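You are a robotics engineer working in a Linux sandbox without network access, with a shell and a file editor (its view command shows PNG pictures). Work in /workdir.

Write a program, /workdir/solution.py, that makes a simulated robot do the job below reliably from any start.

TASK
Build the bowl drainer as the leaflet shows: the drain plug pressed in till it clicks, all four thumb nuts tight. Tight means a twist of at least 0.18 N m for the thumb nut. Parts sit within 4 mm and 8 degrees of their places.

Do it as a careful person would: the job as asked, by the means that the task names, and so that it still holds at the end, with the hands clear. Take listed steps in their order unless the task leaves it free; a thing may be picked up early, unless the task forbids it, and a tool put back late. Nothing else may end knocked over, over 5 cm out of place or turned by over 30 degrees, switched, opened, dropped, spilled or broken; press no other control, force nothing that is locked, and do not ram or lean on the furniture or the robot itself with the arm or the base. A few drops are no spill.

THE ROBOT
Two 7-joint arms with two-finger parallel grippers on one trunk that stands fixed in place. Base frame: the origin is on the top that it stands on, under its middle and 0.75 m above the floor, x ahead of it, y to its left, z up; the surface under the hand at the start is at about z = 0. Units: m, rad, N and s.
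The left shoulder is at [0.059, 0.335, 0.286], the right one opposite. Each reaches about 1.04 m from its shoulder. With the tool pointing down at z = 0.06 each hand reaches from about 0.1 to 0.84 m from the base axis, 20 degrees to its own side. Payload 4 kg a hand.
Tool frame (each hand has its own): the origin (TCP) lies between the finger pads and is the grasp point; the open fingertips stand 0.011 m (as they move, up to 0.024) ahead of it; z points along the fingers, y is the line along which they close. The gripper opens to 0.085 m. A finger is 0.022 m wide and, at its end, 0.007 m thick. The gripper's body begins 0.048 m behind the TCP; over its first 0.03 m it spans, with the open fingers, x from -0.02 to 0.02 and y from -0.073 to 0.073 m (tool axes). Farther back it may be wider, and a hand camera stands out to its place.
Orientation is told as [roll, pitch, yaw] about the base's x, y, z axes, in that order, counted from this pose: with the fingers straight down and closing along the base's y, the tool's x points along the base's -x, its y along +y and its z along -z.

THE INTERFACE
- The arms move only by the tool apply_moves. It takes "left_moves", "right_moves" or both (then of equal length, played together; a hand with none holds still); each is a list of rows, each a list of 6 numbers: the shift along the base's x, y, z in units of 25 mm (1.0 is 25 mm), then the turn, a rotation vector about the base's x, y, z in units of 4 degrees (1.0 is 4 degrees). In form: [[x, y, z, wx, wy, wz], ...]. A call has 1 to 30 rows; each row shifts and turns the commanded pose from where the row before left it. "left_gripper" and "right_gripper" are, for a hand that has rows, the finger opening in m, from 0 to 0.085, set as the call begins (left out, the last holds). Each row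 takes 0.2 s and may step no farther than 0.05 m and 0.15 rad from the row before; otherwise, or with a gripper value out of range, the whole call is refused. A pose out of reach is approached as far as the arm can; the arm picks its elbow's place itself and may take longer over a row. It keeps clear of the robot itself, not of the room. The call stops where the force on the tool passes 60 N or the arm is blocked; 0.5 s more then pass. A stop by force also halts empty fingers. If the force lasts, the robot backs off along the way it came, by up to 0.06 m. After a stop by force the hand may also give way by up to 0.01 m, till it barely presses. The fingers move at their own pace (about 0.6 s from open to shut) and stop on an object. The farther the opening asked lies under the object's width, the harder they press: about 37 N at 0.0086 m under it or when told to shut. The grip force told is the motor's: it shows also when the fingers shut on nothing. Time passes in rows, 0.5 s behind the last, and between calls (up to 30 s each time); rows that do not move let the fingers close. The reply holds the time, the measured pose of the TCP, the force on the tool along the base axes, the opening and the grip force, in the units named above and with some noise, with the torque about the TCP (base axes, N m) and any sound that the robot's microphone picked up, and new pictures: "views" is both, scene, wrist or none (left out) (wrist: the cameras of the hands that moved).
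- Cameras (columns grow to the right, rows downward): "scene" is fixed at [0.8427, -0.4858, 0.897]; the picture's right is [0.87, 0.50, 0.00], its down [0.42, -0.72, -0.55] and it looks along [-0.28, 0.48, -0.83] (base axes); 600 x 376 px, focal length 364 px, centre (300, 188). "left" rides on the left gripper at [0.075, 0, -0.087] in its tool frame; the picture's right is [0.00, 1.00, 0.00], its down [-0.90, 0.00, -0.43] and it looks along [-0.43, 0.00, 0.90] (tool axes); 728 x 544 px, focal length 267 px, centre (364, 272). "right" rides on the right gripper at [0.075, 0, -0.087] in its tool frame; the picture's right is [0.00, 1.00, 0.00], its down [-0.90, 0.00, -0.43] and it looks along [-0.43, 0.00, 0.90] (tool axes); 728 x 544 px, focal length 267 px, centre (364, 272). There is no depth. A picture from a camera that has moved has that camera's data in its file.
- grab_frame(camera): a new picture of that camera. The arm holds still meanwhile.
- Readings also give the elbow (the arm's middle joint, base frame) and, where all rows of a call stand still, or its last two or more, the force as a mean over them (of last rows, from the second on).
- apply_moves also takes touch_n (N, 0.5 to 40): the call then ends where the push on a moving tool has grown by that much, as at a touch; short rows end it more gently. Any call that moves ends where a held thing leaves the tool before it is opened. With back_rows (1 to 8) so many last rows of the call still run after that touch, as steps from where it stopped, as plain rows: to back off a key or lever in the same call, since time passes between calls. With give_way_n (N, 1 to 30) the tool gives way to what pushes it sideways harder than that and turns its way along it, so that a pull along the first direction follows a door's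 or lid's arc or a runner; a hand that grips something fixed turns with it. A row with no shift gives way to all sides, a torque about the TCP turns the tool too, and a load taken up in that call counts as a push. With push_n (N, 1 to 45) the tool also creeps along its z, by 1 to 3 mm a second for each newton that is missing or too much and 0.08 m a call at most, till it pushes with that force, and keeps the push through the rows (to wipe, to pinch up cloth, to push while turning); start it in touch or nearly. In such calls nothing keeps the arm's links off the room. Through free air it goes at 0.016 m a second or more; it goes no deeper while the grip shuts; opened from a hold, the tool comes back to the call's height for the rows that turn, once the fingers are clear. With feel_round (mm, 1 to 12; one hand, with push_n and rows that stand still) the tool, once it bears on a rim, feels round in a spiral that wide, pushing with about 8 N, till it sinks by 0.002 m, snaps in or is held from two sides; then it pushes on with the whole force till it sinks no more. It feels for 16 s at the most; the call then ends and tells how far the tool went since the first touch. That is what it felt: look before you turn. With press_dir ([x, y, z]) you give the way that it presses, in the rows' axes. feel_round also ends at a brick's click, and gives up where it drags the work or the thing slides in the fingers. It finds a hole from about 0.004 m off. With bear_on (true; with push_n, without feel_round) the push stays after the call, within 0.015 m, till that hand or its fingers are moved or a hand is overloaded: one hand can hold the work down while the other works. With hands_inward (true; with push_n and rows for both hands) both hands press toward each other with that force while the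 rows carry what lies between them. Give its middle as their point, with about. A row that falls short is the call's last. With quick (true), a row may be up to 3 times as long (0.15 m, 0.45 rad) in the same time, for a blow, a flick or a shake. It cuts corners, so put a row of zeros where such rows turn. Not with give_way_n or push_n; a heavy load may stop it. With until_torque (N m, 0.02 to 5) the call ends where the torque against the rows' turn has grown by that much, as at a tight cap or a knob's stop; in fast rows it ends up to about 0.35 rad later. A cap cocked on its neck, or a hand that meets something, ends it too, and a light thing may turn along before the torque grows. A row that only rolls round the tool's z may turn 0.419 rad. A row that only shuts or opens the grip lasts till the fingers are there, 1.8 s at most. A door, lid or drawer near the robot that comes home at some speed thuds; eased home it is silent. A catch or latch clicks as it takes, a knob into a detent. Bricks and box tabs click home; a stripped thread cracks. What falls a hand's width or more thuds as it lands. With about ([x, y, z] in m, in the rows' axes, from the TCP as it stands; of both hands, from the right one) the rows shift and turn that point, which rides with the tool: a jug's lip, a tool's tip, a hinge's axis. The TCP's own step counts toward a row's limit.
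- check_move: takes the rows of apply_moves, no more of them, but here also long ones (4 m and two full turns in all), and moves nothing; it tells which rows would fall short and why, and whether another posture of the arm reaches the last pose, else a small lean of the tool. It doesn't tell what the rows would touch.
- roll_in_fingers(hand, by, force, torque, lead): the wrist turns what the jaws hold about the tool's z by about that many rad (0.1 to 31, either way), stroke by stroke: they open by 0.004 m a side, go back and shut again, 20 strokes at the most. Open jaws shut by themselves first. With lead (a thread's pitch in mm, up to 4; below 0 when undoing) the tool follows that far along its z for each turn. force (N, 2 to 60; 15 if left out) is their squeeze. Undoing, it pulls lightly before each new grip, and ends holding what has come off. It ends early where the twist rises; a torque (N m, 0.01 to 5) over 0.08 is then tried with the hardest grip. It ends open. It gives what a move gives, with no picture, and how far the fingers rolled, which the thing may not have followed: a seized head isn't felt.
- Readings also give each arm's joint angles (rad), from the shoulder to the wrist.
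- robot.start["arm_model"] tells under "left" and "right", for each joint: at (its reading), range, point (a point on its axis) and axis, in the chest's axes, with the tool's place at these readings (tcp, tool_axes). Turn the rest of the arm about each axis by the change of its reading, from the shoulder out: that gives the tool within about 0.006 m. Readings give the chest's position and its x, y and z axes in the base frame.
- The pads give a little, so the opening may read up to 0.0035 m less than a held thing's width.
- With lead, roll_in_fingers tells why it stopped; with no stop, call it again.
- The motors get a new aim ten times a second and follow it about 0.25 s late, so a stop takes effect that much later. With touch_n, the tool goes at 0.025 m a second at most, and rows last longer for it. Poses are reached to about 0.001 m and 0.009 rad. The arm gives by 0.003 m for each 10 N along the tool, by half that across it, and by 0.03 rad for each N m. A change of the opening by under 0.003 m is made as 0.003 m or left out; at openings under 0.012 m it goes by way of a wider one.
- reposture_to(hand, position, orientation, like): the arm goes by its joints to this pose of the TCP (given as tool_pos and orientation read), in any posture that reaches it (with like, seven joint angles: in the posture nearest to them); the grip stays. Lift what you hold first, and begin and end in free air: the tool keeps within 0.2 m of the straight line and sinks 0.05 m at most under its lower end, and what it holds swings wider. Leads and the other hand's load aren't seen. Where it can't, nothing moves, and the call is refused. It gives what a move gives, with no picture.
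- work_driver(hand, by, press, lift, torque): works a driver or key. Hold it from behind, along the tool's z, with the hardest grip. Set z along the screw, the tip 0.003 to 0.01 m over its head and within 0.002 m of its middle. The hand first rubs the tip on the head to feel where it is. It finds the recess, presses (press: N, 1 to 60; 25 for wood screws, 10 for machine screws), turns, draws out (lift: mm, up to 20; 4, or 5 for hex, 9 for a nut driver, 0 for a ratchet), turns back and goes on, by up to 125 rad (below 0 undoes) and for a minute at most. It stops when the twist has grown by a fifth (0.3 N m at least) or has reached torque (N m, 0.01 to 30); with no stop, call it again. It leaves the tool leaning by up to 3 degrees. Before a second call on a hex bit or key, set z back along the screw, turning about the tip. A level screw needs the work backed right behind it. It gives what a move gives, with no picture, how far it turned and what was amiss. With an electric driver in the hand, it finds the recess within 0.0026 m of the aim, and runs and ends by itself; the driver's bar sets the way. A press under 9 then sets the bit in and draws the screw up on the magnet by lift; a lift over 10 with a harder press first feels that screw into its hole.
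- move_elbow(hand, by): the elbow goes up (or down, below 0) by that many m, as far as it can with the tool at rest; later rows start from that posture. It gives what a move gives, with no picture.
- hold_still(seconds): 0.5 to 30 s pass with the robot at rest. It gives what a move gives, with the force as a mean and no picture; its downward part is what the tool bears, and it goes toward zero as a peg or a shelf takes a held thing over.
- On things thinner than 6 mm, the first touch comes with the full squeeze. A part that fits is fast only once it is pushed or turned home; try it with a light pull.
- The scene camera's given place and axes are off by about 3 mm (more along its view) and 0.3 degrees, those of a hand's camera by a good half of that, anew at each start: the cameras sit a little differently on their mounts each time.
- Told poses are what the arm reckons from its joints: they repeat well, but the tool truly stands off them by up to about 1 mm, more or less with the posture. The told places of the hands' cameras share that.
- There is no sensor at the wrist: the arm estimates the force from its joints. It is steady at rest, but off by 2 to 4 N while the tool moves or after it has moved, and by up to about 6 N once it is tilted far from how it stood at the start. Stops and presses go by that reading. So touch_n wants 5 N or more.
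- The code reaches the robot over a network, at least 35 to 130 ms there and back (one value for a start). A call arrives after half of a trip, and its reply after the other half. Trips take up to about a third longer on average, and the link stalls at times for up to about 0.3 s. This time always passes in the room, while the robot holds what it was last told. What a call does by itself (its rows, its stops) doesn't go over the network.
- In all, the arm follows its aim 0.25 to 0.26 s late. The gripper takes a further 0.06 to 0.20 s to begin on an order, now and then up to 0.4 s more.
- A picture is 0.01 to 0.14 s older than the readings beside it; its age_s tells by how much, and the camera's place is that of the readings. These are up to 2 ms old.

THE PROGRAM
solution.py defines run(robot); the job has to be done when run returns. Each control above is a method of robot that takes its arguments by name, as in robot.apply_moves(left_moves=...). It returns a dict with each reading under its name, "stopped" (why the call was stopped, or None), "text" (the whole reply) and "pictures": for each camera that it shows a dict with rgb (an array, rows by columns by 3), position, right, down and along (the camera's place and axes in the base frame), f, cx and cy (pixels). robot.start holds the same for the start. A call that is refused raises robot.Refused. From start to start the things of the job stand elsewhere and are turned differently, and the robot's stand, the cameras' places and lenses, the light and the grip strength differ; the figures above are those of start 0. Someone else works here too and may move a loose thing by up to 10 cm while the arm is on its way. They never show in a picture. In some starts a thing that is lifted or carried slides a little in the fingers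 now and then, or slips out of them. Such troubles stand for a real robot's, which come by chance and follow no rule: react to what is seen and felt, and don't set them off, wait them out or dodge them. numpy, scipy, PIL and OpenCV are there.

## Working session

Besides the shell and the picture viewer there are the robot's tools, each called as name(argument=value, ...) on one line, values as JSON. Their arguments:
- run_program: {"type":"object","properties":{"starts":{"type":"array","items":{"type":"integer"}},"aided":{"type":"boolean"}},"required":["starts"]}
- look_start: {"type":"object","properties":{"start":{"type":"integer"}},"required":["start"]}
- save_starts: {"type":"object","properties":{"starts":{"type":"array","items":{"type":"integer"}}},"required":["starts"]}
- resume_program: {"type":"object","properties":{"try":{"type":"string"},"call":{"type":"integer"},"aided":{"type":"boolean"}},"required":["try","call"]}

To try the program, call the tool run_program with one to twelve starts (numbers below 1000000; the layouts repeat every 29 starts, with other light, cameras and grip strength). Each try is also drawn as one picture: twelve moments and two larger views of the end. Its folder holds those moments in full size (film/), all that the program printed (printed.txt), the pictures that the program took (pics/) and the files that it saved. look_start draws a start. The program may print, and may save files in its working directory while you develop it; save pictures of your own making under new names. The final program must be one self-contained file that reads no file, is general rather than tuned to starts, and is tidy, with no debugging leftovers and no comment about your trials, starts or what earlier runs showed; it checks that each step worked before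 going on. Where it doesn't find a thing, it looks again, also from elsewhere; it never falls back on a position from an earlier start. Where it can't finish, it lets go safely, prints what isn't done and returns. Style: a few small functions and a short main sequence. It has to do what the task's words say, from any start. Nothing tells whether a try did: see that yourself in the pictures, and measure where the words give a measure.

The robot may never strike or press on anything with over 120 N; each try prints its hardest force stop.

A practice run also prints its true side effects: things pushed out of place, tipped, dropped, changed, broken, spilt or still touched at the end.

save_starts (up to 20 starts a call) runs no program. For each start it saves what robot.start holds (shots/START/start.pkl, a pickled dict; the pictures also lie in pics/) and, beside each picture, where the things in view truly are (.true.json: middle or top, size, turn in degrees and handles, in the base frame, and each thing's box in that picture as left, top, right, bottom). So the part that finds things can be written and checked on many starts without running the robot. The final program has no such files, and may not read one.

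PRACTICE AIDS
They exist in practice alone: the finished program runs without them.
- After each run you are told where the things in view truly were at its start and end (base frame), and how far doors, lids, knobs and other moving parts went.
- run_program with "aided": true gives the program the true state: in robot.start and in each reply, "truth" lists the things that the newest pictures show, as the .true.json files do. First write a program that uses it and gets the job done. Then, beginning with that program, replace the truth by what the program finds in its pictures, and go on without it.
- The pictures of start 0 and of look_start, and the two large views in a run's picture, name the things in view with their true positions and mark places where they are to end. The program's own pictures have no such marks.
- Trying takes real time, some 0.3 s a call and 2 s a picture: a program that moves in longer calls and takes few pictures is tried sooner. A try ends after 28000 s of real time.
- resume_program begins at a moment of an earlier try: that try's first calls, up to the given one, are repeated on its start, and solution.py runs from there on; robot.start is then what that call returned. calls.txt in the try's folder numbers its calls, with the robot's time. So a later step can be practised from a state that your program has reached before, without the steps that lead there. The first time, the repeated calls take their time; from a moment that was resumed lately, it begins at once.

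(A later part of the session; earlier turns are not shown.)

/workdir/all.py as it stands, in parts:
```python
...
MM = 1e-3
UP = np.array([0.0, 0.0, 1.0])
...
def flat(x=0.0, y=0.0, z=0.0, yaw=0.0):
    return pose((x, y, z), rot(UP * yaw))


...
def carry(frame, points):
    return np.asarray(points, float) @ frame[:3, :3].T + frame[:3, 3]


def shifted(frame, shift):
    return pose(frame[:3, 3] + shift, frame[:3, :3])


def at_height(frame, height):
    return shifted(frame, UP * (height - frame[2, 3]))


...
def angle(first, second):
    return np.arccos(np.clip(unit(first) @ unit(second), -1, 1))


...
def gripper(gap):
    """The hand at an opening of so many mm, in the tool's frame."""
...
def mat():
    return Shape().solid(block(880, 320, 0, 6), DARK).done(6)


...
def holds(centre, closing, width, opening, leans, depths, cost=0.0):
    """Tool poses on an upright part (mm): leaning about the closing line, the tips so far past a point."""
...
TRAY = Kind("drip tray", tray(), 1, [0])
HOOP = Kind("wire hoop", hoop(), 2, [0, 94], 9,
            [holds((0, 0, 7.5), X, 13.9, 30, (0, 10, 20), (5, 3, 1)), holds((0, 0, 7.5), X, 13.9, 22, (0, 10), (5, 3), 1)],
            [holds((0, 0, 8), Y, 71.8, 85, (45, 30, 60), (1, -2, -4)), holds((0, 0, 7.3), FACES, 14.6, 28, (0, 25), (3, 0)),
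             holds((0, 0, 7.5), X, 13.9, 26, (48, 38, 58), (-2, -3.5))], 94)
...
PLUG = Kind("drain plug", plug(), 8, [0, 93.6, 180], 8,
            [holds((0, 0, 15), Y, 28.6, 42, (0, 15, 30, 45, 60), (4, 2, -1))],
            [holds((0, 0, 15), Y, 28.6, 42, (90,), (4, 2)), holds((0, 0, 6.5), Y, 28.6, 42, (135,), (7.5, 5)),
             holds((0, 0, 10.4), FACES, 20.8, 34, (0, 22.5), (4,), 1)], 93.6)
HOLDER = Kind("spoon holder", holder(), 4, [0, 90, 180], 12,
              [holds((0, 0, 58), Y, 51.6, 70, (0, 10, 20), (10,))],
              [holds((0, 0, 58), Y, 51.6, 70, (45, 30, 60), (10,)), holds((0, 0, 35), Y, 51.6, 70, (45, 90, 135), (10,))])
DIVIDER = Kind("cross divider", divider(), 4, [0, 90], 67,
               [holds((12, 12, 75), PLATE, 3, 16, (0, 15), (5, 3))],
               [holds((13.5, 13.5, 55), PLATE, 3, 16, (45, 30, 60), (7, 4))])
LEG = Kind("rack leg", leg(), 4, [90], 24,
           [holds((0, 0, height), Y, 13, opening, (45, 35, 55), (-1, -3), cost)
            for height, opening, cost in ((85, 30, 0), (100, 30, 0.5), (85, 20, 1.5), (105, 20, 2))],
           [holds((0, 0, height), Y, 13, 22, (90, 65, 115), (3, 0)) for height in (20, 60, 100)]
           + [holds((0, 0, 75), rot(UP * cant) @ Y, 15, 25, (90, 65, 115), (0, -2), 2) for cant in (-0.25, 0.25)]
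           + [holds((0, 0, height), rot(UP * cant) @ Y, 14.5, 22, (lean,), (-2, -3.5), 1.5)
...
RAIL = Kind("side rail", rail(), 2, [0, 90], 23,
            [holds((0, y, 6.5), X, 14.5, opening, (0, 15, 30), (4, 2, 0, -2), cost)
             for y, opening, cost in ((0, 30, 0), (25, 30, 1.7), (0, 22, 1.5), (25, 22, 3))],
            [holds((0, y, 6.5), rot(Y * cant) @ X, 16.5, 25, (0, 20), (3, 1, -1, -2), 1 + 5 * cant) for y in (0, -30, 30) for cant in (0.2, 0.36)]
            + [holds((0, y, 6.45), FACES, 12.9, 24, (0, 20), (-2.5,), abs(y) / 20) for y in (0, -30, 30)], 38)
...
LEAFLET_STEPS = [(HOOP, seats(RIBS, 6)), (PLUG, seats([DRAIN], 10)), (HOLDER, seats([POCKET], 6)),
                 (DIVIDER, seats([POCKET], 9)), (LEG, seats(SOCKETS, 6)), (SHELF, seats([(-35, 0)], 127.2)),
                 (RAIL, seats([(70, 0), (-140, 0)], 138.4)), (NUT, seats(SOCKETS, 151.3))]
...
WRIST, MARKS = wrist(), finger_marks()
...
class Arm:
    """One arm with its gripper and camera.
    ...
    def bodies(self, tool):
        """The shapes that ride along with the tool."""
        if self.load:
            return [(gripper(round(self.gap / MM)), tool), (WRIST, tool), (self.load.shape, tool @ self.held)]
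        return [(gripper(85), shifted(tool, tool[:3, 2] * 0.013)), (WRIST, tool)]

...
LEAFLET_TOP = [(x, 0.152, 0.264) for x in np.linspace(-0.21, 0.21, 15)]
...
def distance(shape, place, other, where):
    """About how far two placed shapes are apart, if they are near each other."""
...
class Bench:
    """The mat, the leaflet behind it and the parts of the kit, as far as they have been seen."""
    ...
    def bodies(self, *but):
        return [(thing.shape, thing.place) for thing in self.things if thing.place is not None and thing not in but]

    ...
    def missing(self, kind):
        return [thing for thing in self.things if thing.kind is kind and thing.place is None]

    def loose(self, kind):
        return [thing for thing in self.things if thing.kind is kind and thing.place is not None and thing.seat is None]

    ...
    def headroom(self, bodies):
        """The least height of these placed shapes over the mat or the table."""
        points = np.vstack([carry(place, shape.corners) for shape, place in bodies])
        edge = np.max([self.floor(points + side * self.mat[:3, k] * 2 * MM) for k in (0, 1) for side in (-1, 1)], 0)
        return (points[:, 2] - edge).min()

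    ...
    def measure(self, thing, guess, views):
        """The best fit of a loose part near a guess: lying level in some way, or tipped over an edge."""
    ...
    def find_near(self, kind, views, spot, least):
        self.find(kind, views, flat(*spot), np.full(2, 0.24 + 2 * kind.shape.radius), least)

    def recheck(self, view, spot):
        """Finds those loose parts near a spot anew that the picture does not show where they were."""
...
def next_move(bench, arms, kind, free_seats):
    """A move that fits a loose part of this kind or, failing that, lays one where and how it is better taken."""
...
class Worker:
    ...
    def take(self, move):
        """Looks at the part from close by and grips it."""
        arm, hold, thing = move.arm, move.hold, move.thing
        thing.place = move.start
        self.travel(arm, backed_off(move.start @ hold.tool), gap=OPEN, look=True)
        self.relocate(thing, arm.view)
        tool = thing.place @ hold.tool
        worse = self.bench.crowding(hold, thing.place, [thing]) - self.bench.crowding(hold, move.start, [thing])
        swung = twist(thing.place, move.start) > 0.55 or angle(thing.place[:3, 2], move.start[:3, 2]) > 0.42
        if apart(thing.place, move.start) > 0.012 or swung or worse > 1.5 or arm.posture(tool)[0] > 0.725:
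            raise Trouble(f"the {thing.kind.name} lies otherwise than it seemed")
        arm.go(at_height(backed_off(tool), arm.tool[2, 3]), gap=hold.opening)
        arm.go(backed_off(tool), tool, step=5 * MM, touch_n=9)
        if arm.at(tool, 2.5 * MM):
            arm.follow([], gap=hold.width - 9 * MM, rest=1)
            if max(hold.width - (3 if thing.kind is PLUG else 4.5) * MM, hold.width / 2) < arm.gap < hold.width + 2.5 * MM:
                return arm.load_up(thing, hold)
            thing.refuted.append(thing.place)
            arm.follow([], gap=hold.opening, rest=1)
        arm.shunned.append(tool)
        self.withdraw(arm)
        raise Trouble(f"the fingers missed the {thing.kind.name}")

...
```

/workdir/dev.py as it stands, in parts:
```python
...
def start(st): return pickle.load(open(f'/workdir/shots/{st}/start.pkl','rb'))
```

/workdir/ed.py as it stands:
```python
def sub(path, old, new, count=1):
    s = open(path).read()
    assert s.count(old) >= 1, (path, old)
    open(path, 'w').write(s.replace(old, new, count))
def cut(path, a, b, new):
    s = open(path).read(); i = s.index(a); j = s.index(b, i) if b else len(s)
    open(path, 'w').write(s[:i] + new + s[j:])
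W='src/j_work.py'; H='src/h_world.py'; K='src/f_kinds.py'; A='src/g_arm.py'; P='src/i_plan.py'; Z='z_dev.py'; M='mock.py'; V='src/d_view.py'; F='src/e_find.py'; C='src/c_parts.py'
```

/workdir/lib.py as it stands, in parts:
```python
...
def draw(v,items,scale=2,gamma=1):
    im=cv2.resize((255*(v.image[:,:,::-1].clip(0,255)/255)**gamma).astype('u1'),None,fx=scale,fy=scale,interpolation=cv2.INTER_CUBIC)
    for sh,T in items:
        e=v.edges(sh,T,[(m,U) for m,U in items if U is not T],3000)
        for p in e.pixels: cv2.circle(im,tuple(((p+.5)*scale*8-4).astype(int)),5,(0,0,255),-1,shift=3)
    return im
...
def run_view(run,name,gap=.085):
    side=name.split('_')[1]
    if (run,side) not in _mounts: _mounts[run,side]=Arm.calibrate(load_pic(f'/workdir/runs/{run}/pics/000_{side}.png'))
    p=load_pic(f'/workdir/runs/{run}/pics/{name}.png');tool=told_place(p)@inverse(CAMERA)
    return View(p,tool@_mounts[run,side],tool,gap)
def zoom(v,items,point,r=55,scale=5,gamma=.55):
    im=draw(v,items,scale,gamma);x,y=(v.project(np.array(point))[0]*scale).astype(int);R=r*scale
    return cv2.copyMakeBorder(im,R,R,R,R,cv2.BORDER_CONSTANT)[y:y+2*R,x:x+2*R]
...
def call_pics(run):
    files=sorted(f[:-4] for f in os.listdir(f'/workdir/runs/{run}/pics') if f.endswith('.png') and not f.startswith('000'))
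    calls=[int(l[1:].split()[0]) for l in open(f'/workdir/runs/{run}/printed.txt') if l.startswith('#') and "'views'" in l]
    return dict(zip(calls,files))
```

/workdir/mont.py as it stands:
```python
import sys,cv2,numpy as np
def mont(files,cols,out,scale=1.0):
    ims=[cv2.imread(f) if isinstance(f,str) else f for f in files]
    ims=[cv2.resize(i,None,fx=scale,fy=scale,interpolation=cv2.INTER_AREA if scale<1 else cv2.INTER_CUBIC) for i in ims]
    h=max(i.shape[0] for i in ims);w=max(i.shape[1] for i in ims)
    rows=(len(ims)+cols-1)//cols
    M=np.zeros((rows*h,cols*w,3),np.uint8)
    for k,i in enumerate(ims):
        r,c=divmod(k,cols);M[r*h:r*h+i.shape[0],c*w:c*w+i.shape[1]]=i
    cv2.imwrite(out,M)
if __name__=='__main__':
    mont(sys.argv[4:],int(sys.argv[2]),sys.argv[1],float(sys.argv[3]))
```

```bash
cd /workdir; ls runs/013_start27; grep -E "^ *(34[0-9]|35[0-9])\b" runs/013_start27/calls.txt | cut -c1-200 | head -4; cat z_dev.py | head -60; sed -n 1,220p src/g_arm.py
```

```text
calls.txt
film
film.png
pics
printed.txt
solution.py
340 907.7 s apply_moves
341 910.7 s apply_moves
342 911.9 s apply_moves
343 918.8 s apply_moves


# ---------------------------------------------------------------- development hooks
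import time, pickle, os, traceback
LIMIT = 6600
REC = {"f": None, "t0": time.time(), "robot": None, "worker": None, "truth": {}}
np.set_printoptions(precision=1, suppress=True, linewidth=200)
def true_err(kind, place):
    c = [t for t in REC["truth"] if t["name"] == kind.name]
    if not c or place is None: return ""
    m = carry(place, kind.shape.middle); t = min(c, key=lambda t: np.linalg.norm(m - t["centre"]))
    return "err %s tilt %.0f/%s" % ((m - t["centre"]) / MM, np.degrees(angle(place[:3, 2], UP)), t["tilt"])
def delta(a, b, frame=np.eye(4)):
    return "d%s r%s" % ((a - b)[:3, 3] @ frame[:3, :3] / MM, np.degrees(rotvec(a[:3, :3] @ b[:3, :3].T) @ frame[:3, :3]))
def log(tag, *a):
    w = REC["worker"]
    if tag in ("relocate", "tray", "inspect"):
        thing, place, q = a
        print("  ", tag, thing.kind.name, "q%.2f" % q, delta(place, thing.place), true_err(thing.kind, place))
    elif tag == "load":
        arm, fits = a
        for place, q in fits:
            print("   load q%.2f" % q, delta(place, arm.tool @ arm.gripped, arm.tool), true_err(arm.load.kind, place))
    elif tag in ("lowered", "felt", "pressed", "stroke", "short"):
        arm, home = a
        print("  ", tag, delta(arm.tool, home), "F", np.array(REC["r"][arm.side + "_force"]), "M", (np.array(REC["r"].get(arm.side + "_moment", [0] * 3)) * 1000).round(), "gap %.1f j7 %.2f" % (arm.gap / MM, arm.joints[6]))
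    else:
        print("  ", tag, *a)
def joints_text(k, r):
    side = k.get("hand") or ("left" if "left_moves" in k else "right")
    w = REC["worker"]
    if getattr(w, "arms", None) is None or "chest axes" not in r: return ""
    arm = w.arms[side == "right"]; tool = pose(r[side + "_tool_pos"], Rotation.from_euler("xyz", r[side + "_orientation"]).as_matrix() @ DOWN)
    up, fore = arm.links(tool); way = unit(up + fore); e = np.array(r[side + "_elbow"]) - arm.shoulder; e -= way * (e @ way); u = up - way * (up @ way)
    return "@ p%s q%s sw%.0f lee%.0f" % (np.round(tool[:3, 3] / MM).astype(int).tolist(), np.round(r[side + "_joint angles"], 2).tolist(), np.degrees(np.arctan2(np.cross(u, e) @ way, u @ e)), min(arm.leeway(tool), 9) / MM)
class Spy:
    def __init__(s, robot):
        s.r = robot; s.start = robot.start; s.Refused = robot.Refused; s.n = 0; s.last = time.time(); s.sim = 0; s.real = 0; s.pics = 0
        REC["truth"] = robot.start.get("truth", [])
    def __getattr__(s, name):
        def call(**k):
            t = time.time(); think = t - s.last
            if t - REC["t0"] > LIMIT: raise SystemError
            try: r = getattr(s.r, name)(**k)
            except s.Refused as e:
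                print("REFUSED", name, {a: b for a, b in k.items() if "moves" not in a}, e); s.last = time.time()
                rows = k.get("left_moves") or k.get("right_moves")
                if not rows or "push_n" in k or np.abs(np.array(rows)[:, 3:]).max() < 2.2: raise
                print("rows", np.round(rows[:4], 4).tolist())
                r = s.r.apply_moves(quick=True, **k)
            REC["r"] = r; s.n += 1; s.last = time.time(); s.real += s.last - t; s.pics += len(r.get("pictures", {}))
            if r.get("pictures") and "truth" in r: REC["truth"] = r["truth"]
            known = ("time_s", "left_", "right_", "chest")
            extra = " | ".join(l for l in r["text"].split("\n") if l.strip() and not l.startswith(known) and ".png" not in l and "joints allow" not in l and not l.startswith("stopped in row"))
            print("#%d t%.1f [%.1f+%.1fs] %s" % (s.n, r.get("time_s", 0), think, s.last - t, name[:5]),
                  {a: (len(b) if "moves" in a else round(b, 4) if isinstance(b, float) else b) for a, b in k.items() if a not in ("like", "orientation", "position", "press_dir")}, (r.get("stopped") or "").split("; the commanded")[0], extra[:600], joints_text(k, r))
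            return r
        return call
_init = Worker.__init__
def _new_init(self, robot):


# ---------------------------------------------------------------- the arms

WRIST, MARKS = wrist(), finger_marks()
DOWN = np.diag([-1.0, 1.0, -1.0])
OPEN = 0.085
HIGH = 0.36  # m: a hand at this height is over everything on the table


class Trouble(Exception):
    """A step did not go as planned and has to be begun again."""


class Stuck(Exception):
    """The job cannot be finished."""


def plumb(position, tool):
    """The pose at a position with the fingers straight down, turned like the tool."""
    return pose(position, righted(tool, 1)[:3, :3])


def righted(tool, share):
    """The pose with that share of the fingers' lean taken out."""
    return turned(tool, unit(np.cross(tool[:3, 2], -UP)) * angle(tool[:3, 2], -UP) * share, tool[:3, 3])


def backed_off(tool):
    """The pose from which the fingers slide onto a part that they take aslant, one under the other."""
    return shifted(tool, -tool[:3, 2] * 0.05 * abs(tool[2, 1]))


def between(first, second, step, rolls=0):
    """Tool poses from the first (left out) to the second, with so many whole rolls on the way."""
    swing = unit(np.cross(first[:3, 2], second[:3, 2])) * angle(first[:3, 2], second[:3, 2])
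    roll = heading((rot(swing) @ first[:3, :3]).T @ second[:3, :3]) + 2 * np.pi * rolls
    turn = np.hypot(np.linalg.norm(swing), roll)
    count = int(np.ceil(max(apart(first, second) / step, turn / min(0.14, 8 * step), 0.1)))
    return [pose(first[:3, 3] + share * (second - first)[:3, 3], rot(swing * share) @ first[:3, :3] @ rot(UP * roll * share))
            for share in np.arange(1, count + 1) / count]


class Arm:
    """One arm with its gripper and camera.

    load is the part that it carries, source where that came from and grip the opening on it. In the tool's
    frame, gripped is the part's pose as it was taken, held as it was last seen, and level the bench's lie then.
    ledge holds points along the leaflet's top, over which the upper arm has to pass, and give is how far
    the last push has left the arm's aim under the tool.
    """

    def __init__(self, robot, side):
        self.robot, self.side, self.shunned, self.clicks, self.ledge, self.give = robot, side, [], 0, None, 0.0
        self.load = self.source = self.grip = self.gripped = self.held = self.level = None
        model, start = robot.start["arm_model"][side], robot.start
        points, axes, tool_axes = (np.array(model[key]) for key in ("point", "axis", "tool_axes"))
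        self.shoulder = points[1] + start["chest position"]
        self.upper, self.fore = (np.linalg.norm(points[k + 2] - points[k]) for k in (1, 3))
        self.hand = np.linalg.norm(points[5] - model["tcp"])
        hinge = tool_axes @ np.cross(points[5] - points[3], tool_axes[2])
        self.swivel, self.spin = np.sign(axes[0][2]), -np.sign(axes[6] @ tool_axes[2])
        self.roll_zero = model["at"][6] - self.spin * np.arctan2(hinge[1], hinge[0])
        self.parking = pose(self.shoulder * [1, 1, 0] + [0.35, 0.28 * np.sign(self.shoulder[1]), HIGH], DOWN)
        self.mount = self.calibrate(start["pictures"][side])
        self.note(start)

    @staticmethod
    def calibrate(picture):
        """The camera's true place on the hand, from where the open fingers stand in its picture."""
        marks, quality = fit(MARKS, np.eye(4), [View(picture, CAMERA)], spread(2.5, 0.15), about=CAMERA[:3, 3])
        return inverse(marks) @ CAMERA if quality > 0.6 else CAMERA

    def note(self, reply):
        """Takes this arm's readings, and its picture if there is one, from a reply; gives the reason for a stop."""
        self.gap, self.joints, self.elbow = (reply[f"{self.side}_{name}"] for name in ("finger_gap", "joint angles", "elbow"))
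        turn = Rotation.from_euler("xyz", reply[self.side + "_orientation"]).as_matrix() @ DOWN
        picture, stopped = reply.get("pictures", {}).get(self.side), reply.get("stopped") or ""
        self.tool = pose(reply[self.side + "_tool_pos"], told_place(picture)[:3, :3] @ CAMERA[:3, :3].T if picture else turn)
        self.view = picture and View(picture, self.tool @ self.mount, self.tool, self.gap)
        self.clicks += any(sound in reply.get("text", "") for sound in ("click", "snap"))
        if self.load and ("left the tool" in stopped or self.gap < max(self.grip - 6 * MM, self.grip / 3)):
            thing, self.load = self.load, None
            thing.lose(self.tool[:3, 3])
            raise Trouble(f"the {thing.kind.name} slipped out of the fingers")
        return stopped

    def load_up(self, thing, hold):
        """Takes note of a part that the fingers have just closed on; they have centred it and set it square."""
        miss = inverse(self.tool) @ thing.place @ hold.tool
        self.gripped = self.held = pose(miss[:3, 3] * [1, 0, 1], rot(Y * rotvec(miss))) @ inverse(hold.tool)
        self.load, self.source, self.grip = thing, thing.place, self.gap
        thing.place, thing.views, thing.refuted = None, [], []
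        self.level = inverse(self.tool) @ plumb(UP, self.tool)

    def bodies(self, tool):
        """The shapes that ride along with the tool."""
        if self.load:
            return [(gripper(round(self.gap / MM)), tool), (WRIST, tool), (self.load.shape, tool @ self.held)]
        return [(gripper(85), shifted(tool, tool[:3, 2] * 0.013)), (WRIST, tool)]

    def reach(self, tool):
        """From the shoulder to the wrist."""
        return tool[:3, 3] - self.hand * tool[:3, 2] - self.shoulder

    def links(self, tool):
        """With the elbow up: the upper arm and the forearm, as vectors."""
        reach = self.reach(tool)
        distance = np.sqrt(reach @ reach)
        way = reach / distance
        along = min(1.0, max(-1.0, (self.upper ** 2 - self.fore ** 2 + distance ** 2) / (2 * distance * self.upper)))
        upper = self.upper * (way * along + (UP - way * way[2]) * np.sqrt((1 - along ** 2) / (1.0001 - way[2] ** 2)))
        return upper, reach - upper

    def posture(self, tool):
        """With the elbow up: the wrist's distance from the shoulder, its bend, and the last joint's angle."""
        upper, fore = self.links(tool)
        x, y, z = fore @ tool[:3, :3]
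        roll = self.roll_zero + self.spin * np.arctan2(-x, y)
        return np.linalg.norm(upper + fore), np.arctan2(np.hypot(x, y), z), (roll + np.pi) % (2 * np.pi) - np.pi

    def leeway(self, tool):
        """How far the upper arm's axis stays from the leaflet."""
        if self.ledge is None:
            return np.inf
        way, points = self.links(tool)[0] / self.upper, self.ledge - self.shoulder
        return np.linalg.norm(points - np.clip(points @ way, 0.05, self.upper)[:, None] * way, axis=1).min()

    def wrist_strain(self, tool):
        """How near the wrist comes to standing straight or bending upward, where the joints would swing round."""
        upper, fore = self.links(tool)
        across, ahead = unit(np.cross(upper, fore)), tool[:3, 2]
        slew = np.arctan2(abs(ahead @ across), ahead @ np.cross(across, fore) / self.fore)
        return max(0, slew - 1.2) / 0.15 + max(0, 0.55 - angle(ahead, fore)) / 0.1

    def strain(self, tool):
        """How awkward a pose is for this arm; infinite where it is out of reach."""
        distance, bend, roll = self.posture(tool)
        if not (0.26 < distance < 0.715 and bend < 1.92 and abs(roll) < 2.9 and tool[2, 2] < -0.4):
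            return np.inf
        leeway, wrist, from_other_arm = self.leeway(tool), self.wrist_strain(tool), self.reach(tool) + 2 * self.shoulder * Y
        if leeway < 0.064 or wrist > 4.2 or np.hypot(*from_other_arm[:2]) < 0.21 or apart(self.within_reach(tool), tool) > MM:
            return np.inf
        return (max(0, distance - 0.66) / 0.03 + max(0, 0.33 - distance) / 0.04 + max(0, 0.095 - leeway) / 0.006
                + max(0, 0.076 - leeway) / MM + max(0, bend - 1.7) / 0.1 + wrist + max(0, abs(roll) - 2.6) / 0.2 + abs(roll) / 20
                + sum(4 for other in self.shunned if np.hypot(*(tool - other)[:2, 3]) < 0.02 and twist(tool, other) < 0.15))

    def within_reach(self, tool):
        """The pose, moved in from beyond arm's length, or out from where the upper arm would lean back."""
        reach = self.reach(tool)
        radius = np.hypot(*reach[:2])
        inner = 0.04 + np.sqrt(max(self.fore ** 2 - (self.upper - reach[2]) ** 2, 0))
        outer = np.sqrt(max(0.718 ** 2 - reach[2] ** 2, 0.01))
        return shifted(tool, (np.clip(radius, inner, outer) / radius - 1) * reach * [1, 1, 0])

    def sweep(self, goal, posts):
        """The poses from here to a goal by way of some points, turning as the wrist and the last joint allow."""
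        corners = np.array([self.tool[:3, 3], *posts, goal[:3, 3]])
        lengths = np.r_[0, np.cumsum(np.linalg.norm(np.diff(corners, axis=0), axis=1) + 1e-6)]

        def poses(upright, rolls=0):
            turns = [self.tool] + between(self.tool, pose(corners[0] + X * lengths[-1], goal[:3, :3]), 0.04, rolls)
            return [pose([np.interp(share * lengths[-1], lengths, line) for line in corners.T],
                         righted(turn, upright * min(1, 3 * share, 3 - 3 * share))[:3, :3])
                    for share, turn in zip(np.linspace(0, 1, len(turns)), turns)]
        upright = min((0, 1), key=lambda upright: max(map(self.wrist_strain, poses(upright))) + 0.3 * upright)
        rolls = np.unwrap([self.joints[6]] + [self.posture(tool)[2] for tool in poses(upright)])
        return poses(upright, self.spin * np.round(rolls[-1] / (2 * np.pi)))

    def follow(self, path, gap=None, look=False, rest=0, **feeling):
        """Moves through the poses and then stands for some rows; tells whether what it was to feel for ended that."""
        rows = [np.r_[(b - a)[:3, 3] / 0.025, np.degrees(rotvec(b[:3, :3] @ a[:3, :3].T)) / 4].tolist()
                for a, b in zip([self.tool] + path, path)] + [[0.0] * 6] * (rest + look)
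        options = {} if gap is None else {self.side + "_gripper": float(np.clip(gap, 0, OPEN))}
        for first in range(0, len(rows), 30):
            if look and first + 30 >= len(rows):
                options["views"] = "wrist"
            stopped = self.note(self.robot.apply_moves(**{self.side + "_moves": rows[first:first + 30]}, **options, **feeling))
            if stopped and (not feeling or "blocked" in stopped):
                self.shunned += [self.tool] + path[-1:]
                raise Trouble(f"the {self.side} arm was stopped: {stopped}")
            if stopped:
                return True
        return False

    def go(self, *goals, step=0.015, **options):
        """Moves in straight lines through the goals."""
        return self.follow([tool for a, b in zip((self.tool,) + goals, goals) for tool in between(a, b, step)], **options)

    def press(self, force, rows, **options):
        """Pushes straight down with a force."""
        self.give = force * 0.6 * MM
        return self.follow([], rest=rows, push_n=force, press_dir=[0, 0, -1], **options)

    def rise(self, *goals, **options):
        """Moves through the goals, making up for the give of the last push."""
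        give, self.give = self.give, 0.0
        self.go(*(shifted(goal, UP * give) for goal in goals), **options)

    def wound_up(self):
        """Whether the upper arm leans back or the wrist has turned over."""
        return self.joints[1] < -0.15 or abs(self.joints[4]) > 2.4 or self.joints[5] < 0.1

    def repose(self, goal):
        """Goes to a pose by the joints, with the elbow up, if there is a way."""
        x, y, _ = self.reach(goal)
        like = [float(self.swivel * np.arctan2(y, x)), 0.5, 0.0, 1.3, 0.0, 1.3, float(self.posture(goal)[2])]
        turn = Rotation.from_matrix(goal[:3, :3] @ DOWN).as_euler("xyz").tolist()
        with contextlib.suppress(self.robot.Refused):
            self.note(self.robot.reposture_to(hand=self.side, position=goal[:3, 3].tolist(), orientation=turn, like=like))

    def lift_elbow(self):
        """Brings the elbow back up where it has sagged to one side."""
        sag = self.shoulder + self.links(self.tool)[0] - self.elbow
        if np.linalg.norm(sag) > 0.06:
            with contextlib.suppress(self.robot.Refused):
                self.note(self.robot.move_elbow(hand=self.side, by=float(max(sag[2], 0) + 0.01)))

    def at(self, goal, distance=5 * MM, turn=0.05):
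        return apart(self.tool, goal) < distance and twist(self.tool, goal) < turn
```

```bash
cd /workdir; cat > t37.py <<'E'
from lib import *
run='013_start27'
cp=call_pics(run)
b=Bench()
b.mat=flat(.5165,-.0558,0,np.radians(135.2)); b.leaflet=b.mat@flat(.0899,.1883,0,np.radians(-3))
def put(kind,x,y,yaw,rest=0):
    t=b.missing(kind)[0]; t.place=flat(x*MM,y*MM,0,np.radians(yaw))@kind.rests[rest]; return t
put(TRAY,473.8,-98.7,135.2);put(HOLDER,208,197.5,45)
for x,y in ((225.1,84.1),(260.3,48.7),(296.2,13.8)): put(HOOP,x,y,135)
ims=[]
for c in (295,297,299):
    v=run_view(run,cp[c])
    t=b.missing(DIVIDER)[0]
    best=max((b.measure(t,flat(.311,.063,0,y)@DIVIDER.rests[1],[v]) for y in np.arange(12)*np.pi/6),key=quality_of)
    print(best[1],[(th.kind.name,round(distance(DIVIDER.shape,best[0],th.shape,th.place)/MM,1)) for th in b.things if th.place is not None])
    ims.append(zoom(v,[(DIVIDER.shape,best[0])]+b.bodies(),[.3,.063,.03],r=130,scale=2))
mont(ims,3,'v/a.png')
E
python3 t37.py; awk '/===== drop cross divider/,/DEV (STUCK|DONE) cross/' runs/013_start27/printed.txt | grep -E "gone|find wire"; grep -E "===== drop|DEV |relocate wire" runs/013_start27/printed.txt | cut -c1-120; grep -A1 "relocate wire" runs/013_start27/printed.txt | grep -o "@ p\[[^]]*\]"
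```

```text
0.7375699859642233 [('drip tray', 50.0), ('spoon holder', 50.0), ('wire hoop', 50.0), ('wire hoop', np.float32(-0.9)), ('wire hoop', np.float32(-3.4))]
0.6907444527355562 [('drip tray', 50.0), ('spoon holder', 50.0), ('wire hoop', 50.0), ('wire hoop', np.float32(-0.9)), ('wire hoop', np.float32(-3.6))]
0.6280029530033128 [('drip tray', 50.0), ('spoon holder', 50.0), ('wire hoop', 50.0), ('wire hoop', np.float32(-1.4)), ('wire hoop', np.float32(-4.0))]
DEV DONE thumb nut
===== drop wire hoop 0 -0.6 real 734 call 125
   relocate wire hoop q0.84 d[0.4 0.5 0.9] r[-0.   0.   0.3] err [ 0.7  0.2 -0.1] tilt 0/0
   relocate wire hoop q0.82 d[-0.1 -0.1 -0. ] r[-0.  -0.   0.1] err [-0.3  0.6  0. ] tilt 0/0
DEV DONE wire hoop
===== drop thumb nut 6 0 real 828 call 149
DEV DONE thumb nut
===== drop thumb nut 5 0 real 895 call 168
DEV DONE thumb nut
DEV STUCK drain plug the same step went wrong too often
===== drop thumb nut 0 1.0 real 1141 call 223
DEV DONE thumb nut
===== drop wire hoop 9 0 real 1260 call 257
   relocate wire hoop q0.64 d[-0.7 -0.4  1.1] r[ 0.   0.  -0.2] err [0.3 0.8 0.5] tilt 0/0
   relocate wire hoop q0.63 d[2.2 1.8 1.9] r[-2.5  2.8  0.1] err [4.2 2.9 1.4] tilt 4/0
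DEV DONE wire hoop
===== drop cross divider 8 0 real 1397 call 281
DEV STUCK cross divider DEV long search
DEV DONE spoon holder
@ p[260, 49, 117]
@ p[405, 173, 70]
@ p[224, 85, 57]
@ p[547, 46, 70]
```

View /workdir/v/a.png

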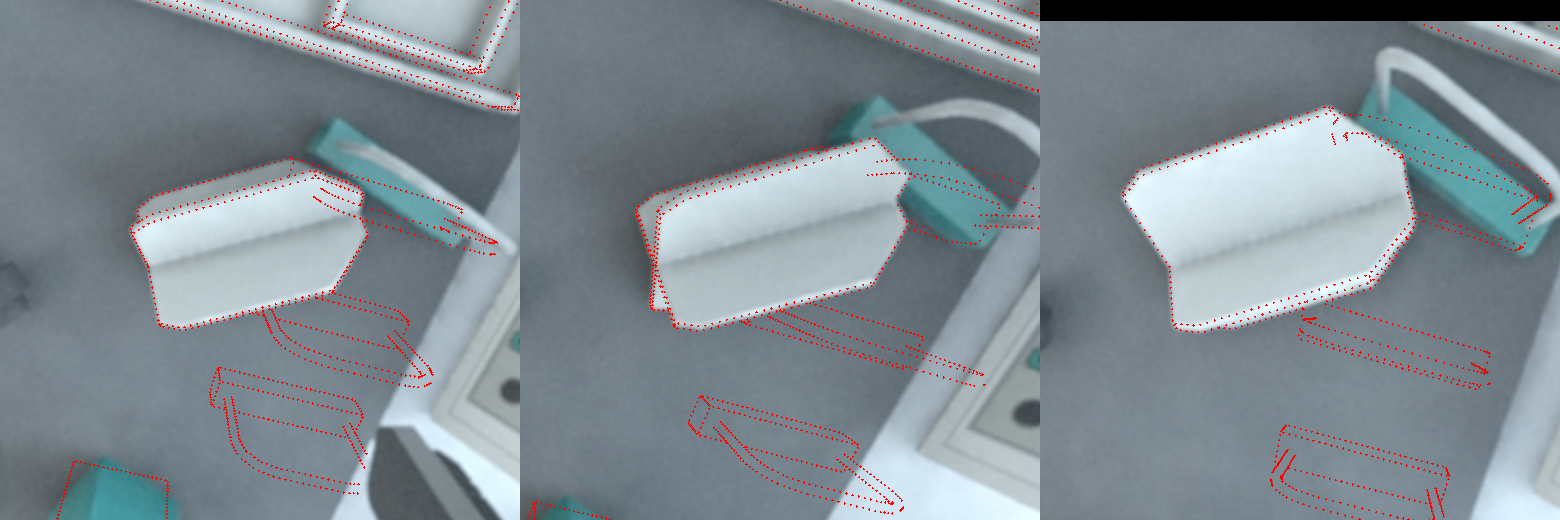

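```bash
cd /workdir; cat >> t37.py <<'E'
for t in b.loose(HOOP)[:2]: b.things.remove(t)
v=run_view(run,cp[295]); spot=np.array([.336,.08,0])
b.find_near(DIVIDER,[v],spot,.55); print(b.missing(DIVIDER)); b.recheck(v,spot); b.find_near(DIVIDER,[v],spot,.55); print(b.missing(DIVIDER),[t.middle for t in b.loose(HOOP)])
E
python3 t37.py | tail -7 | cut -c1-200; awk '/===== upset drain plug/,/DEV (STUCK|DONE) drain/' runs/013_start27/printed.txt | sed -E 's/ q\[[^]]*\]//; s/\[[0-9.+]*s\]//' | cut -c1-170 | tail -62
```

```text
0.6280029530033128 [('drip tray', 50.0), ('spoon holder', 50.0), ('wire hoop', 50.0), ('wire hoop', np.float32(-1.4)), ('wire hoop', np.float32(-4.0))]
find cross divider [(0.35, [274, -18, 52], 17), (0.74, [310, 62, 30], 90), (0.47, [361, 22, 61], 13), (0.34, [301, 67, 34], 101)]
[<lib.Thing object at 0x7fadfba3e5d0>]
gone wire hoop [296.2         13.8         39.92942286]
find wire hoop [(0.76, [297, 2, 40], 0)]
find cross divider [(0.75, [310, 62, 29], 90), (0.32, [274, -11, 55], 24), (0.34, [278, -6, 69], 21)]
[] [array([0.29718515, 0.00244776, 0.03981251])]
===== upset drain plug -0.06 6.602720732740789 real 956 call 187
#188 t482.1  apply {'right_moves': 30}   @ p[382, -198, 314] sw-1 lee192
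#189 t486.2  apply {'right_moves': 17}   @ p[406, -616, 360] sw-21 lee193
#190 t487.5  move_ {'hand': 'right', 'by': 0.0195}   @ p[406, -615, 359] sw-15 lee193
#191 t488.5  apply {'right_moves': 2}   @ p[407, -614, 360] sw-15 lee193
#192 t493.9  apply {'left_moves': 20, 'left_gripper': 0.085}   @ p[220, 313, 67] sw-8 lee426
#193 t495.1  apply {'left_moves': 3, 'views': 'wrist'}   @ p[222, 312, 45] sw-8 lee427
   relocate drain plug q0.69 d[-0.5  0.8  0.8] r[ 0.   0.  -4.2] err [1.1 2.  0.1] tilt 94/94
#194 t496.9  apply {'left_moves': 1, 'left_gripper': 0.034}   @ p[223, 313, 45] sw-9 lee426
#195 t498.2  apply {'left_moves': 4, 'touch_n': 9}   @ p[220, 310, 29] sw-9 lee426
#196 t499.4  apply {'left_moves': 1, 'left_gripper': 0.0118}   @ p[221, 310, 29] sw-9 lee426
#197 t504.0  apply {'left_moves': 19}   @ p[347, 113, 58] sw-15 lee394
#198 t505.2  move_ {'hand': 'left', 'by': 0.0206}   @ p[346, 114, 58] sw-12 lee394
#199 t506.4  apply {'left_moves': 3, 'views': 'wrist'}   @ p[347, 115, 59] sw-12 lee394
   load q0.65 d[-0.4  0.5  0.2] r[ 0.5  0.  -0.2] err [-0.2 -1.1  1.3] tilt 93/89
   load q0.66 d[-0.4  0.4  0.4] r[ 0.8  0.2 -0.3] err [-0.2 -1.   1.1] tilt 93/89
#200 t508.8  apply {'left_moves': 8, 'touch_n': 6} stopped in row 8 (left hand): the force on the tool changed by as much as was asked  @ p[349, 114, 42] sw-12 lee391
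#201 t509.8  apply {'left_moves': 1, 'left_gripper': 0.0319}   @ p[349, 114, 42] sw-12 lee391
#202 t511.3  apply {'left_moves': 4, 'views': 'wrist'}   @ p[348, 114, 58] sw-12 lee394
===== upset drain plug -1.0 5.56852778557561 real 1033 call 202
#203 t519.1  move_ {'hand': 'left', 'by': 0.0161}   @ p[348, 114, 58] sw-11 lee394
#204 t525.9  apply {'left_moves': 30}   @ p[404, 570, 331] sw15 lee421
#205 t527.2  apply {'left_moves': 3}   @ p[409, 616, 358] sw22 lee424
#206 t528.8  move_ {'hand': 'left', 'by': 0.0222}   @ p[409, 617, 359] sw11 lee424
#207 t529.8  apply {'left_moves': 2}   @ p[410, 615, 360] sw11 lee424
#208 t537.8  apply {'right_moves': 30, 'right_gripper': 0.085}   @ p[339, 38, 315] sw6 lee189
#209 t539.4  apply {'right_moves': 5, 'right_gripper': 0.085}   @ p[331, 108, 316] sw8 lee186
#210 t543.2  apply {'right_moves': 12, 'views': 'wrist'}   @ p[332, 109, 86] sw8 lee164
   relocate drain plug q0.67 d[1.  3.9 0. ] r[-0.   0.  -1.3] err [0.8 0.2 0.3] tilt 94/94
#211 t545.0  apply {'right_moves': 1, 'right_gripper': 0.042}   @ p[332, 113, 86] sw8 lee163
#212 t547.9  apply {'right_moves': 12, 'touch_n': 9} stopped in row 12 (right hand): the force on the tool changed by as much as was asked  @ p[332, 114, 44] sw8 lee154
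#213 t549.3  apply {'right_moves': 4}   @ p[332, 113, 82] sw8 lee162
Once more, as the fingers missed the drain plug.
===== upset drain plug -1.0 9.150845676244309 real 1095 call 213
#214 t557.6  apply {'right_moves': 2, 'right_gripper': 0.085}   @ p[332, 114, 78] sw8 lee162
#215 t558.8  apply {'right_moves': 3, 'views': 'wrist'}   @ p[332, 113, 78] sw8 lee162
   relocate drain plug q0.64 d[-0.1 -0.1 -0.1] r[0.  0.  0.4] err [0.7 0.2 0.2] tilt 94/94
#216 t560.5  apply {'right_moves': 1, 'right_gripper': 0.042}   @ p[332, 112, 78] sw8 lee161
#217 t563.1  apply {'right_moves': 10, 'touch_n': 9} stopped in row 10 (right hand): the force on the tool changed by as much as was asked  @ p[332, 113, 43] sw9 lee154
#218 t564.5  apply {'right_moves': 4}   @ p[332, 113, 82] sw9 lee163
Once more, as the fingers missed the drain plug.
===== upset drain plug -1.0 13.364110547573757 real 1122 call 218
#219 t573.0  apply {'right_moves': 2, 'right_gripper': 0.085}   @ p[332, 112, 78] sw9 lee162
#220 t574.1  apply {'right_moves': 3, 'views': 'wrist'}   @ p[332, 112, 78] sw9 lee162
   relocate drain plug q0.66 d[ 0.2 -0.1 -0. ] r[-0. -0. -0.] err [0.9 0.1 0.2] tilt 94/94
#221 t575.4  apply {'right_moves': 1, 'right_gripper': 0.042}   @ p[332, 112, 78] sw9 lee162
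#222 t577.9  apply {'right_moves': 10, 'touch_n': 9} stopped in row 9 (right hand): the force on the tool changed by as much as was asked  @ p[332, 113, 44] sw9 lee154
#223 t579.3  apply {'right_moves': 4}   @ p[332, 112, 83] sw9 lee163
Once more, as the fingers missed the drain plug.
DEV STUCK drain plug the same step went wrong too often
```

```bash
cd /workdir; cat > t38.py <<'E'
from lib import *
run='013_start27'
cp=call_pics(run)
ims=[]
for c in (202,215):
    v=run_view(run,cp[c]); print(v.tool.round(3)); ims.append(draw(v,[],1,.6))
mont(ims,2,'v/a.png')
E
python3 t38.py; ls runs/013_start27/film; grep -E "^#21[0-3] " runs/013_start27/printed.txt | cut -c1-420
```

```text
[[ 0.292 -0.954 -0.07   0.348]
 [-0.956 -0.292 -0.013  0.114]
 [-0.008  0.071 -0.997  0.058]
 [ 0.     0.     0.     1.   ]]
[[ 0.722  0.276  0.635  0.333]
 [ 0.205 -0.961  0.185  0.113]
 [ 0.661 -0.003 -0.75   0.078]
 [ 0.     0.     0.     1.   ]]
00_0s.png
01_28s.png
02_98s.png
03_122s.png
04_185s.png
05_238s.png
06_333s.png
07_411s.png
08_573s.png
09_718s.png
10_942s.png
11_1000s.png
#210 t543.2 [0.0+14.4s] apply {'right_moves': 12, 'views': 'wrist'}   @ p[332, 109, 86] q[1.24, 0.7, -0.18, 2.06, 1.62, 0.72, -2.52] sw8 lee164
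#211 t545.0 [0.5+2.1s] apply {'right_moves': 1, 'right_gripper': 0.042}   @ p[332, 113, 86] q[1.25, 0.71, -0.18, 2.03, 1.58, 0.74, -2.51] sw8 lee163
#212 t547.9 [0.0+5.0s] apply {'right_moves': 12, 'touch_n': 9} stopped in row 12 (right hand): the force on the tool changed by as much as was asked  @ p[332, 114, 44] q[1.25, 0.81, -0.17, 2.04, 1.71, 0.74, -2.66] sw8 lee154
#213 t549.3 [0.0+2.8s] apply {'right_moves': 4}   @ p[332, 113, 82] q[1.24, 0.72, -0.19, 2.04, 1.6, 0.74, -2.53] sw8 lee162
```

View /workdir/v/a.png

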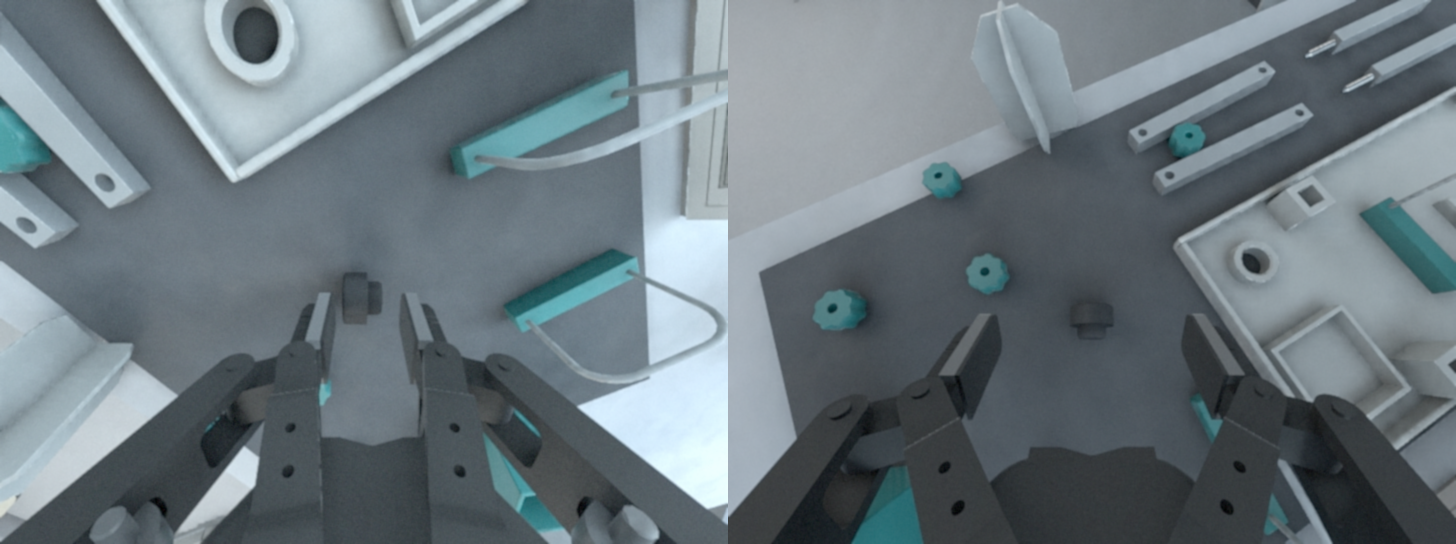

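```bash
cd /workdir; cat > t38.py <<'E'
from lib import *
run='013_start27'
cp=call_pics(run)
v=run_view(run,cp[215])
for z in (.044,.033):
  tool=at_height(v.tool,z)
  for name,sh,T in (('hoop1',HOOP.shape,flat(.2251,.0841,0,np.radians(135))@HOOP.rests[0]),('hoop3',HOOP.shape,flat(.2962,.0138,0,np.radians(135))@HOOP.rests[0]),('holder',HOLDER.shape,flat(.208,.1975,0,np.radians(45))@HOLDER.rests[0])):
    print(z,name,[round(distance(s,tool,sh,T)/MM,1) for s in (gripper(42),WRIST)])
  print(carry(tool,gripper(42).corners)[:,2].min())
E
python3 t38.py; tail -40 runs/013_start27/printed.txt | grep -v "^#" | tail -5 | cut -c1-200
```

```text
0.044 hoop1 [np.float32(11.1), np.float32(8.9)]
0.044 hoop3 [np.float32(13.6), np.float32(43.3)]
0.044 holder [np.float32(43.5), np.float32(49.6)]
0.019848353818754407
0.033 hoop1 [np.float32(3.1), np.float32(0.8)]
0.033 hoop3 [np.float32(12.2), np.float32(35.0)]
0.033 holder [np.float32(36.3), np.float32(44.6)]
0.008848353818754411
   pressed d[0.6 2.1 0.2] r[-0.8 -0.5 -0. ] F [-2.7  3.4 14.1] M [240.  50. -90.] gap 51.9 j7 0.07
   tray drip tray q0.71 d[-0.3  1.9  0.2] r[-0.   0.  -0.3] err [ 0.3 -0.1 -0.1] tilt 0/0
   inspect spoon holder q0.45 d[-0.4  0.7 -1.1] r[0.3 0.  0.6] err [-0.4  0.2 -1.6] tilt 0/180
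DEV DONE spoon holder
END real 1924 in calls 1641 calls 380 pics 89
```

View /workdir/runs/013_start27/film/08_573s.png

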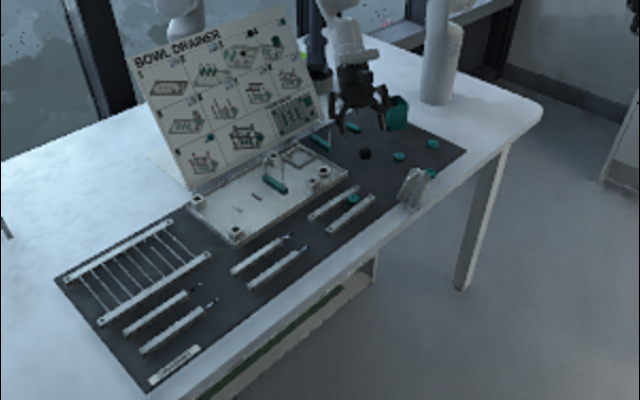

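```bash
cd /workdir; cat > e11.py <<'E'
from ed import *
sub(K,'holds((0, 0, 35), Y, 51.6, 70, (45, 90, 135), (10,))]','holds((0, 0, 35), Y, 51.6, 70, (45, 135), (-4,)),\n               holds((0, 0, 35), Y, 51.6, 70, (90,), (8,), 2)]')
sub(W,'''            thing.refuted.append(thing.place)
''','''            if thing.kind not in (LEG, HOLDER):  # those are as wide when they lie the other way round
                thing.refuted.append(thing.place)
''')
E
python3 e11.py; cat > t39.py <<'E'
from lib import *
import types,time
S=start(13); robot=types.SimpleNamespace(start=S)
arms=[Arm(robot,s) for s in ('left','right')]
b=Bench()
b.mat=flat(.4713,-.0494,0,np.radians(90)); b.leaflet=b.mat@flat(0,.193)
for a in arms: a.ledge=carry(b.leaflet,LEAFLET_TOP)
def put(kind,x,y,yaw,rest=0):
    t=b.missing(kind)[0]; t.place=flat(x*MM,y*MM,0,np.radians(yaw))@kind.rests[rest]; return t
put(TRAY,411,-49.6,90);ho=put(HOLDER,507.6,180,0);put(DIVIDER,621.7,248.3,0);put(PLUG,616,330,0);put(RAIL,543.6,20,0);put(RAIL,591.6,20,0)
seats_=dict(LEAFLET_STEPS)
def show(m): print('   lean',np.degrees(angle(m.hold.tool[:3,2],-UP)).round(),m.hold.width,'tool lean',np.degrees(angle((m.start@m.hold.tool)[:3,2],-UP)).round(),'to',np.degrees(angle(m.goal[:3,2],UP)).round(), 'tips',(b.headroom([(gripper(14),m.goal@m.hold.tool)])/MM).round(1))
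for x,y,yaw in ((617,186,0),(426,186,180),(426,186,0),(560,-200,90),(560,-200,-90),(560,-200,0),(560,-200,180),(400,-300,45),(411,-60,0)):
    t=put(HOOP,x,y,yaw,2); t0=time.time()
    if y==-60: t.place=shifted(t.place,UP*.006)
    try: show(next_move(b,arms,HOOP,seats_[HOOP]))
    except Trouble as e: print(e)
    t.place=None
for r in (1,2):
  for x,y,yaw in ((507,180,0),(500,-300,30),(400,250,100)):
    ho.place=flat(x*MM,y*MM,0,np.radians(yaw))@HOLDER.rests[r]
    show(next_move(b,arms,HOLDER,seats_[HOLDER]))
for k in (HOOP,HOLDER):
  for h in k.all_holds:
    d=distance(gripper(round(h.width/MM)+2),h.tool,k.shape,np.eye(4))
    if d<0.3*MM: print(k.name,np.degrees(angle(h.tool[:3,2],-UP)).round(),h.tool[:3,3].round(3),h.width,round(d/MM,1))
E
python3 t39.py
```

```text
plan wire hoop 27.47 right relay
   lean 90.0 0.0146 tool lean 65.0 to 94.0 tips 1.8
plan wire hoop 16.09 left relay
   lean 90.0 0.0146 tool lean 65.0 to 94.0 tips 1.8
plan wire hoop 12.88 left relay
   lean 90.0 0.0146 tool lean 65.0 to 94.0 tips 1.8
plan wire hoop 5.16 left relay
   lean 48.0 0.013900000000000001 tool lean 48.0 to 0.0 tips 1.7
plan wire hoop 6.08 right relay
   lean 38.0 0.013900000000000001 tool lean 58.0 to 0.0 tips 2.3
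plan wire hoop 12.59 right relay
   lean 90.0 0.0146 tool lean 65.0 to 94.0 tips 1.8
plan wire hoop 6.53 left relay
   lean 48.0 0.013900000000000001 tool lean 48.0 to 0.0 tips 1.7
plan wire hoop 6.75 left relay
   lean 38.0 0.013900000000000001 tool lean 58.0 to 0.0 tips 2.3
plan wire hoop 16.39 right relay
   lean 48.0 0.013900000000000001 tool lean 48.0 to 0.0 tips 1.7
plan spoon holder 6.83 left relay
   lean 60.0 0.0516 tool lean 30.0 to 0.0 tips 41.6
plan spoon holder 6.77 right relay
   lean 60.0 0.0516 tool lean 30.0 to 0.0 tips 41.6
plan spoon holder 5.63 left relay
   lean 45.0 0.0516 tool lean 45.0 to 0.0 tips 27.4
plan spoon holder 11.86 left relay
   lean 135.0 0.0516 tool lean 45.0 to 90.0 tips 18.2
plan spoon holder 11.87 right relay
   lean 135.0 0.0516 tool lean 45.0 to 90.0 tips 18.2
plan spoon holder 11.83 left relay
   lean 135.0 0.0516 tool lean 45.0 to 90.0 tips 18.2
```

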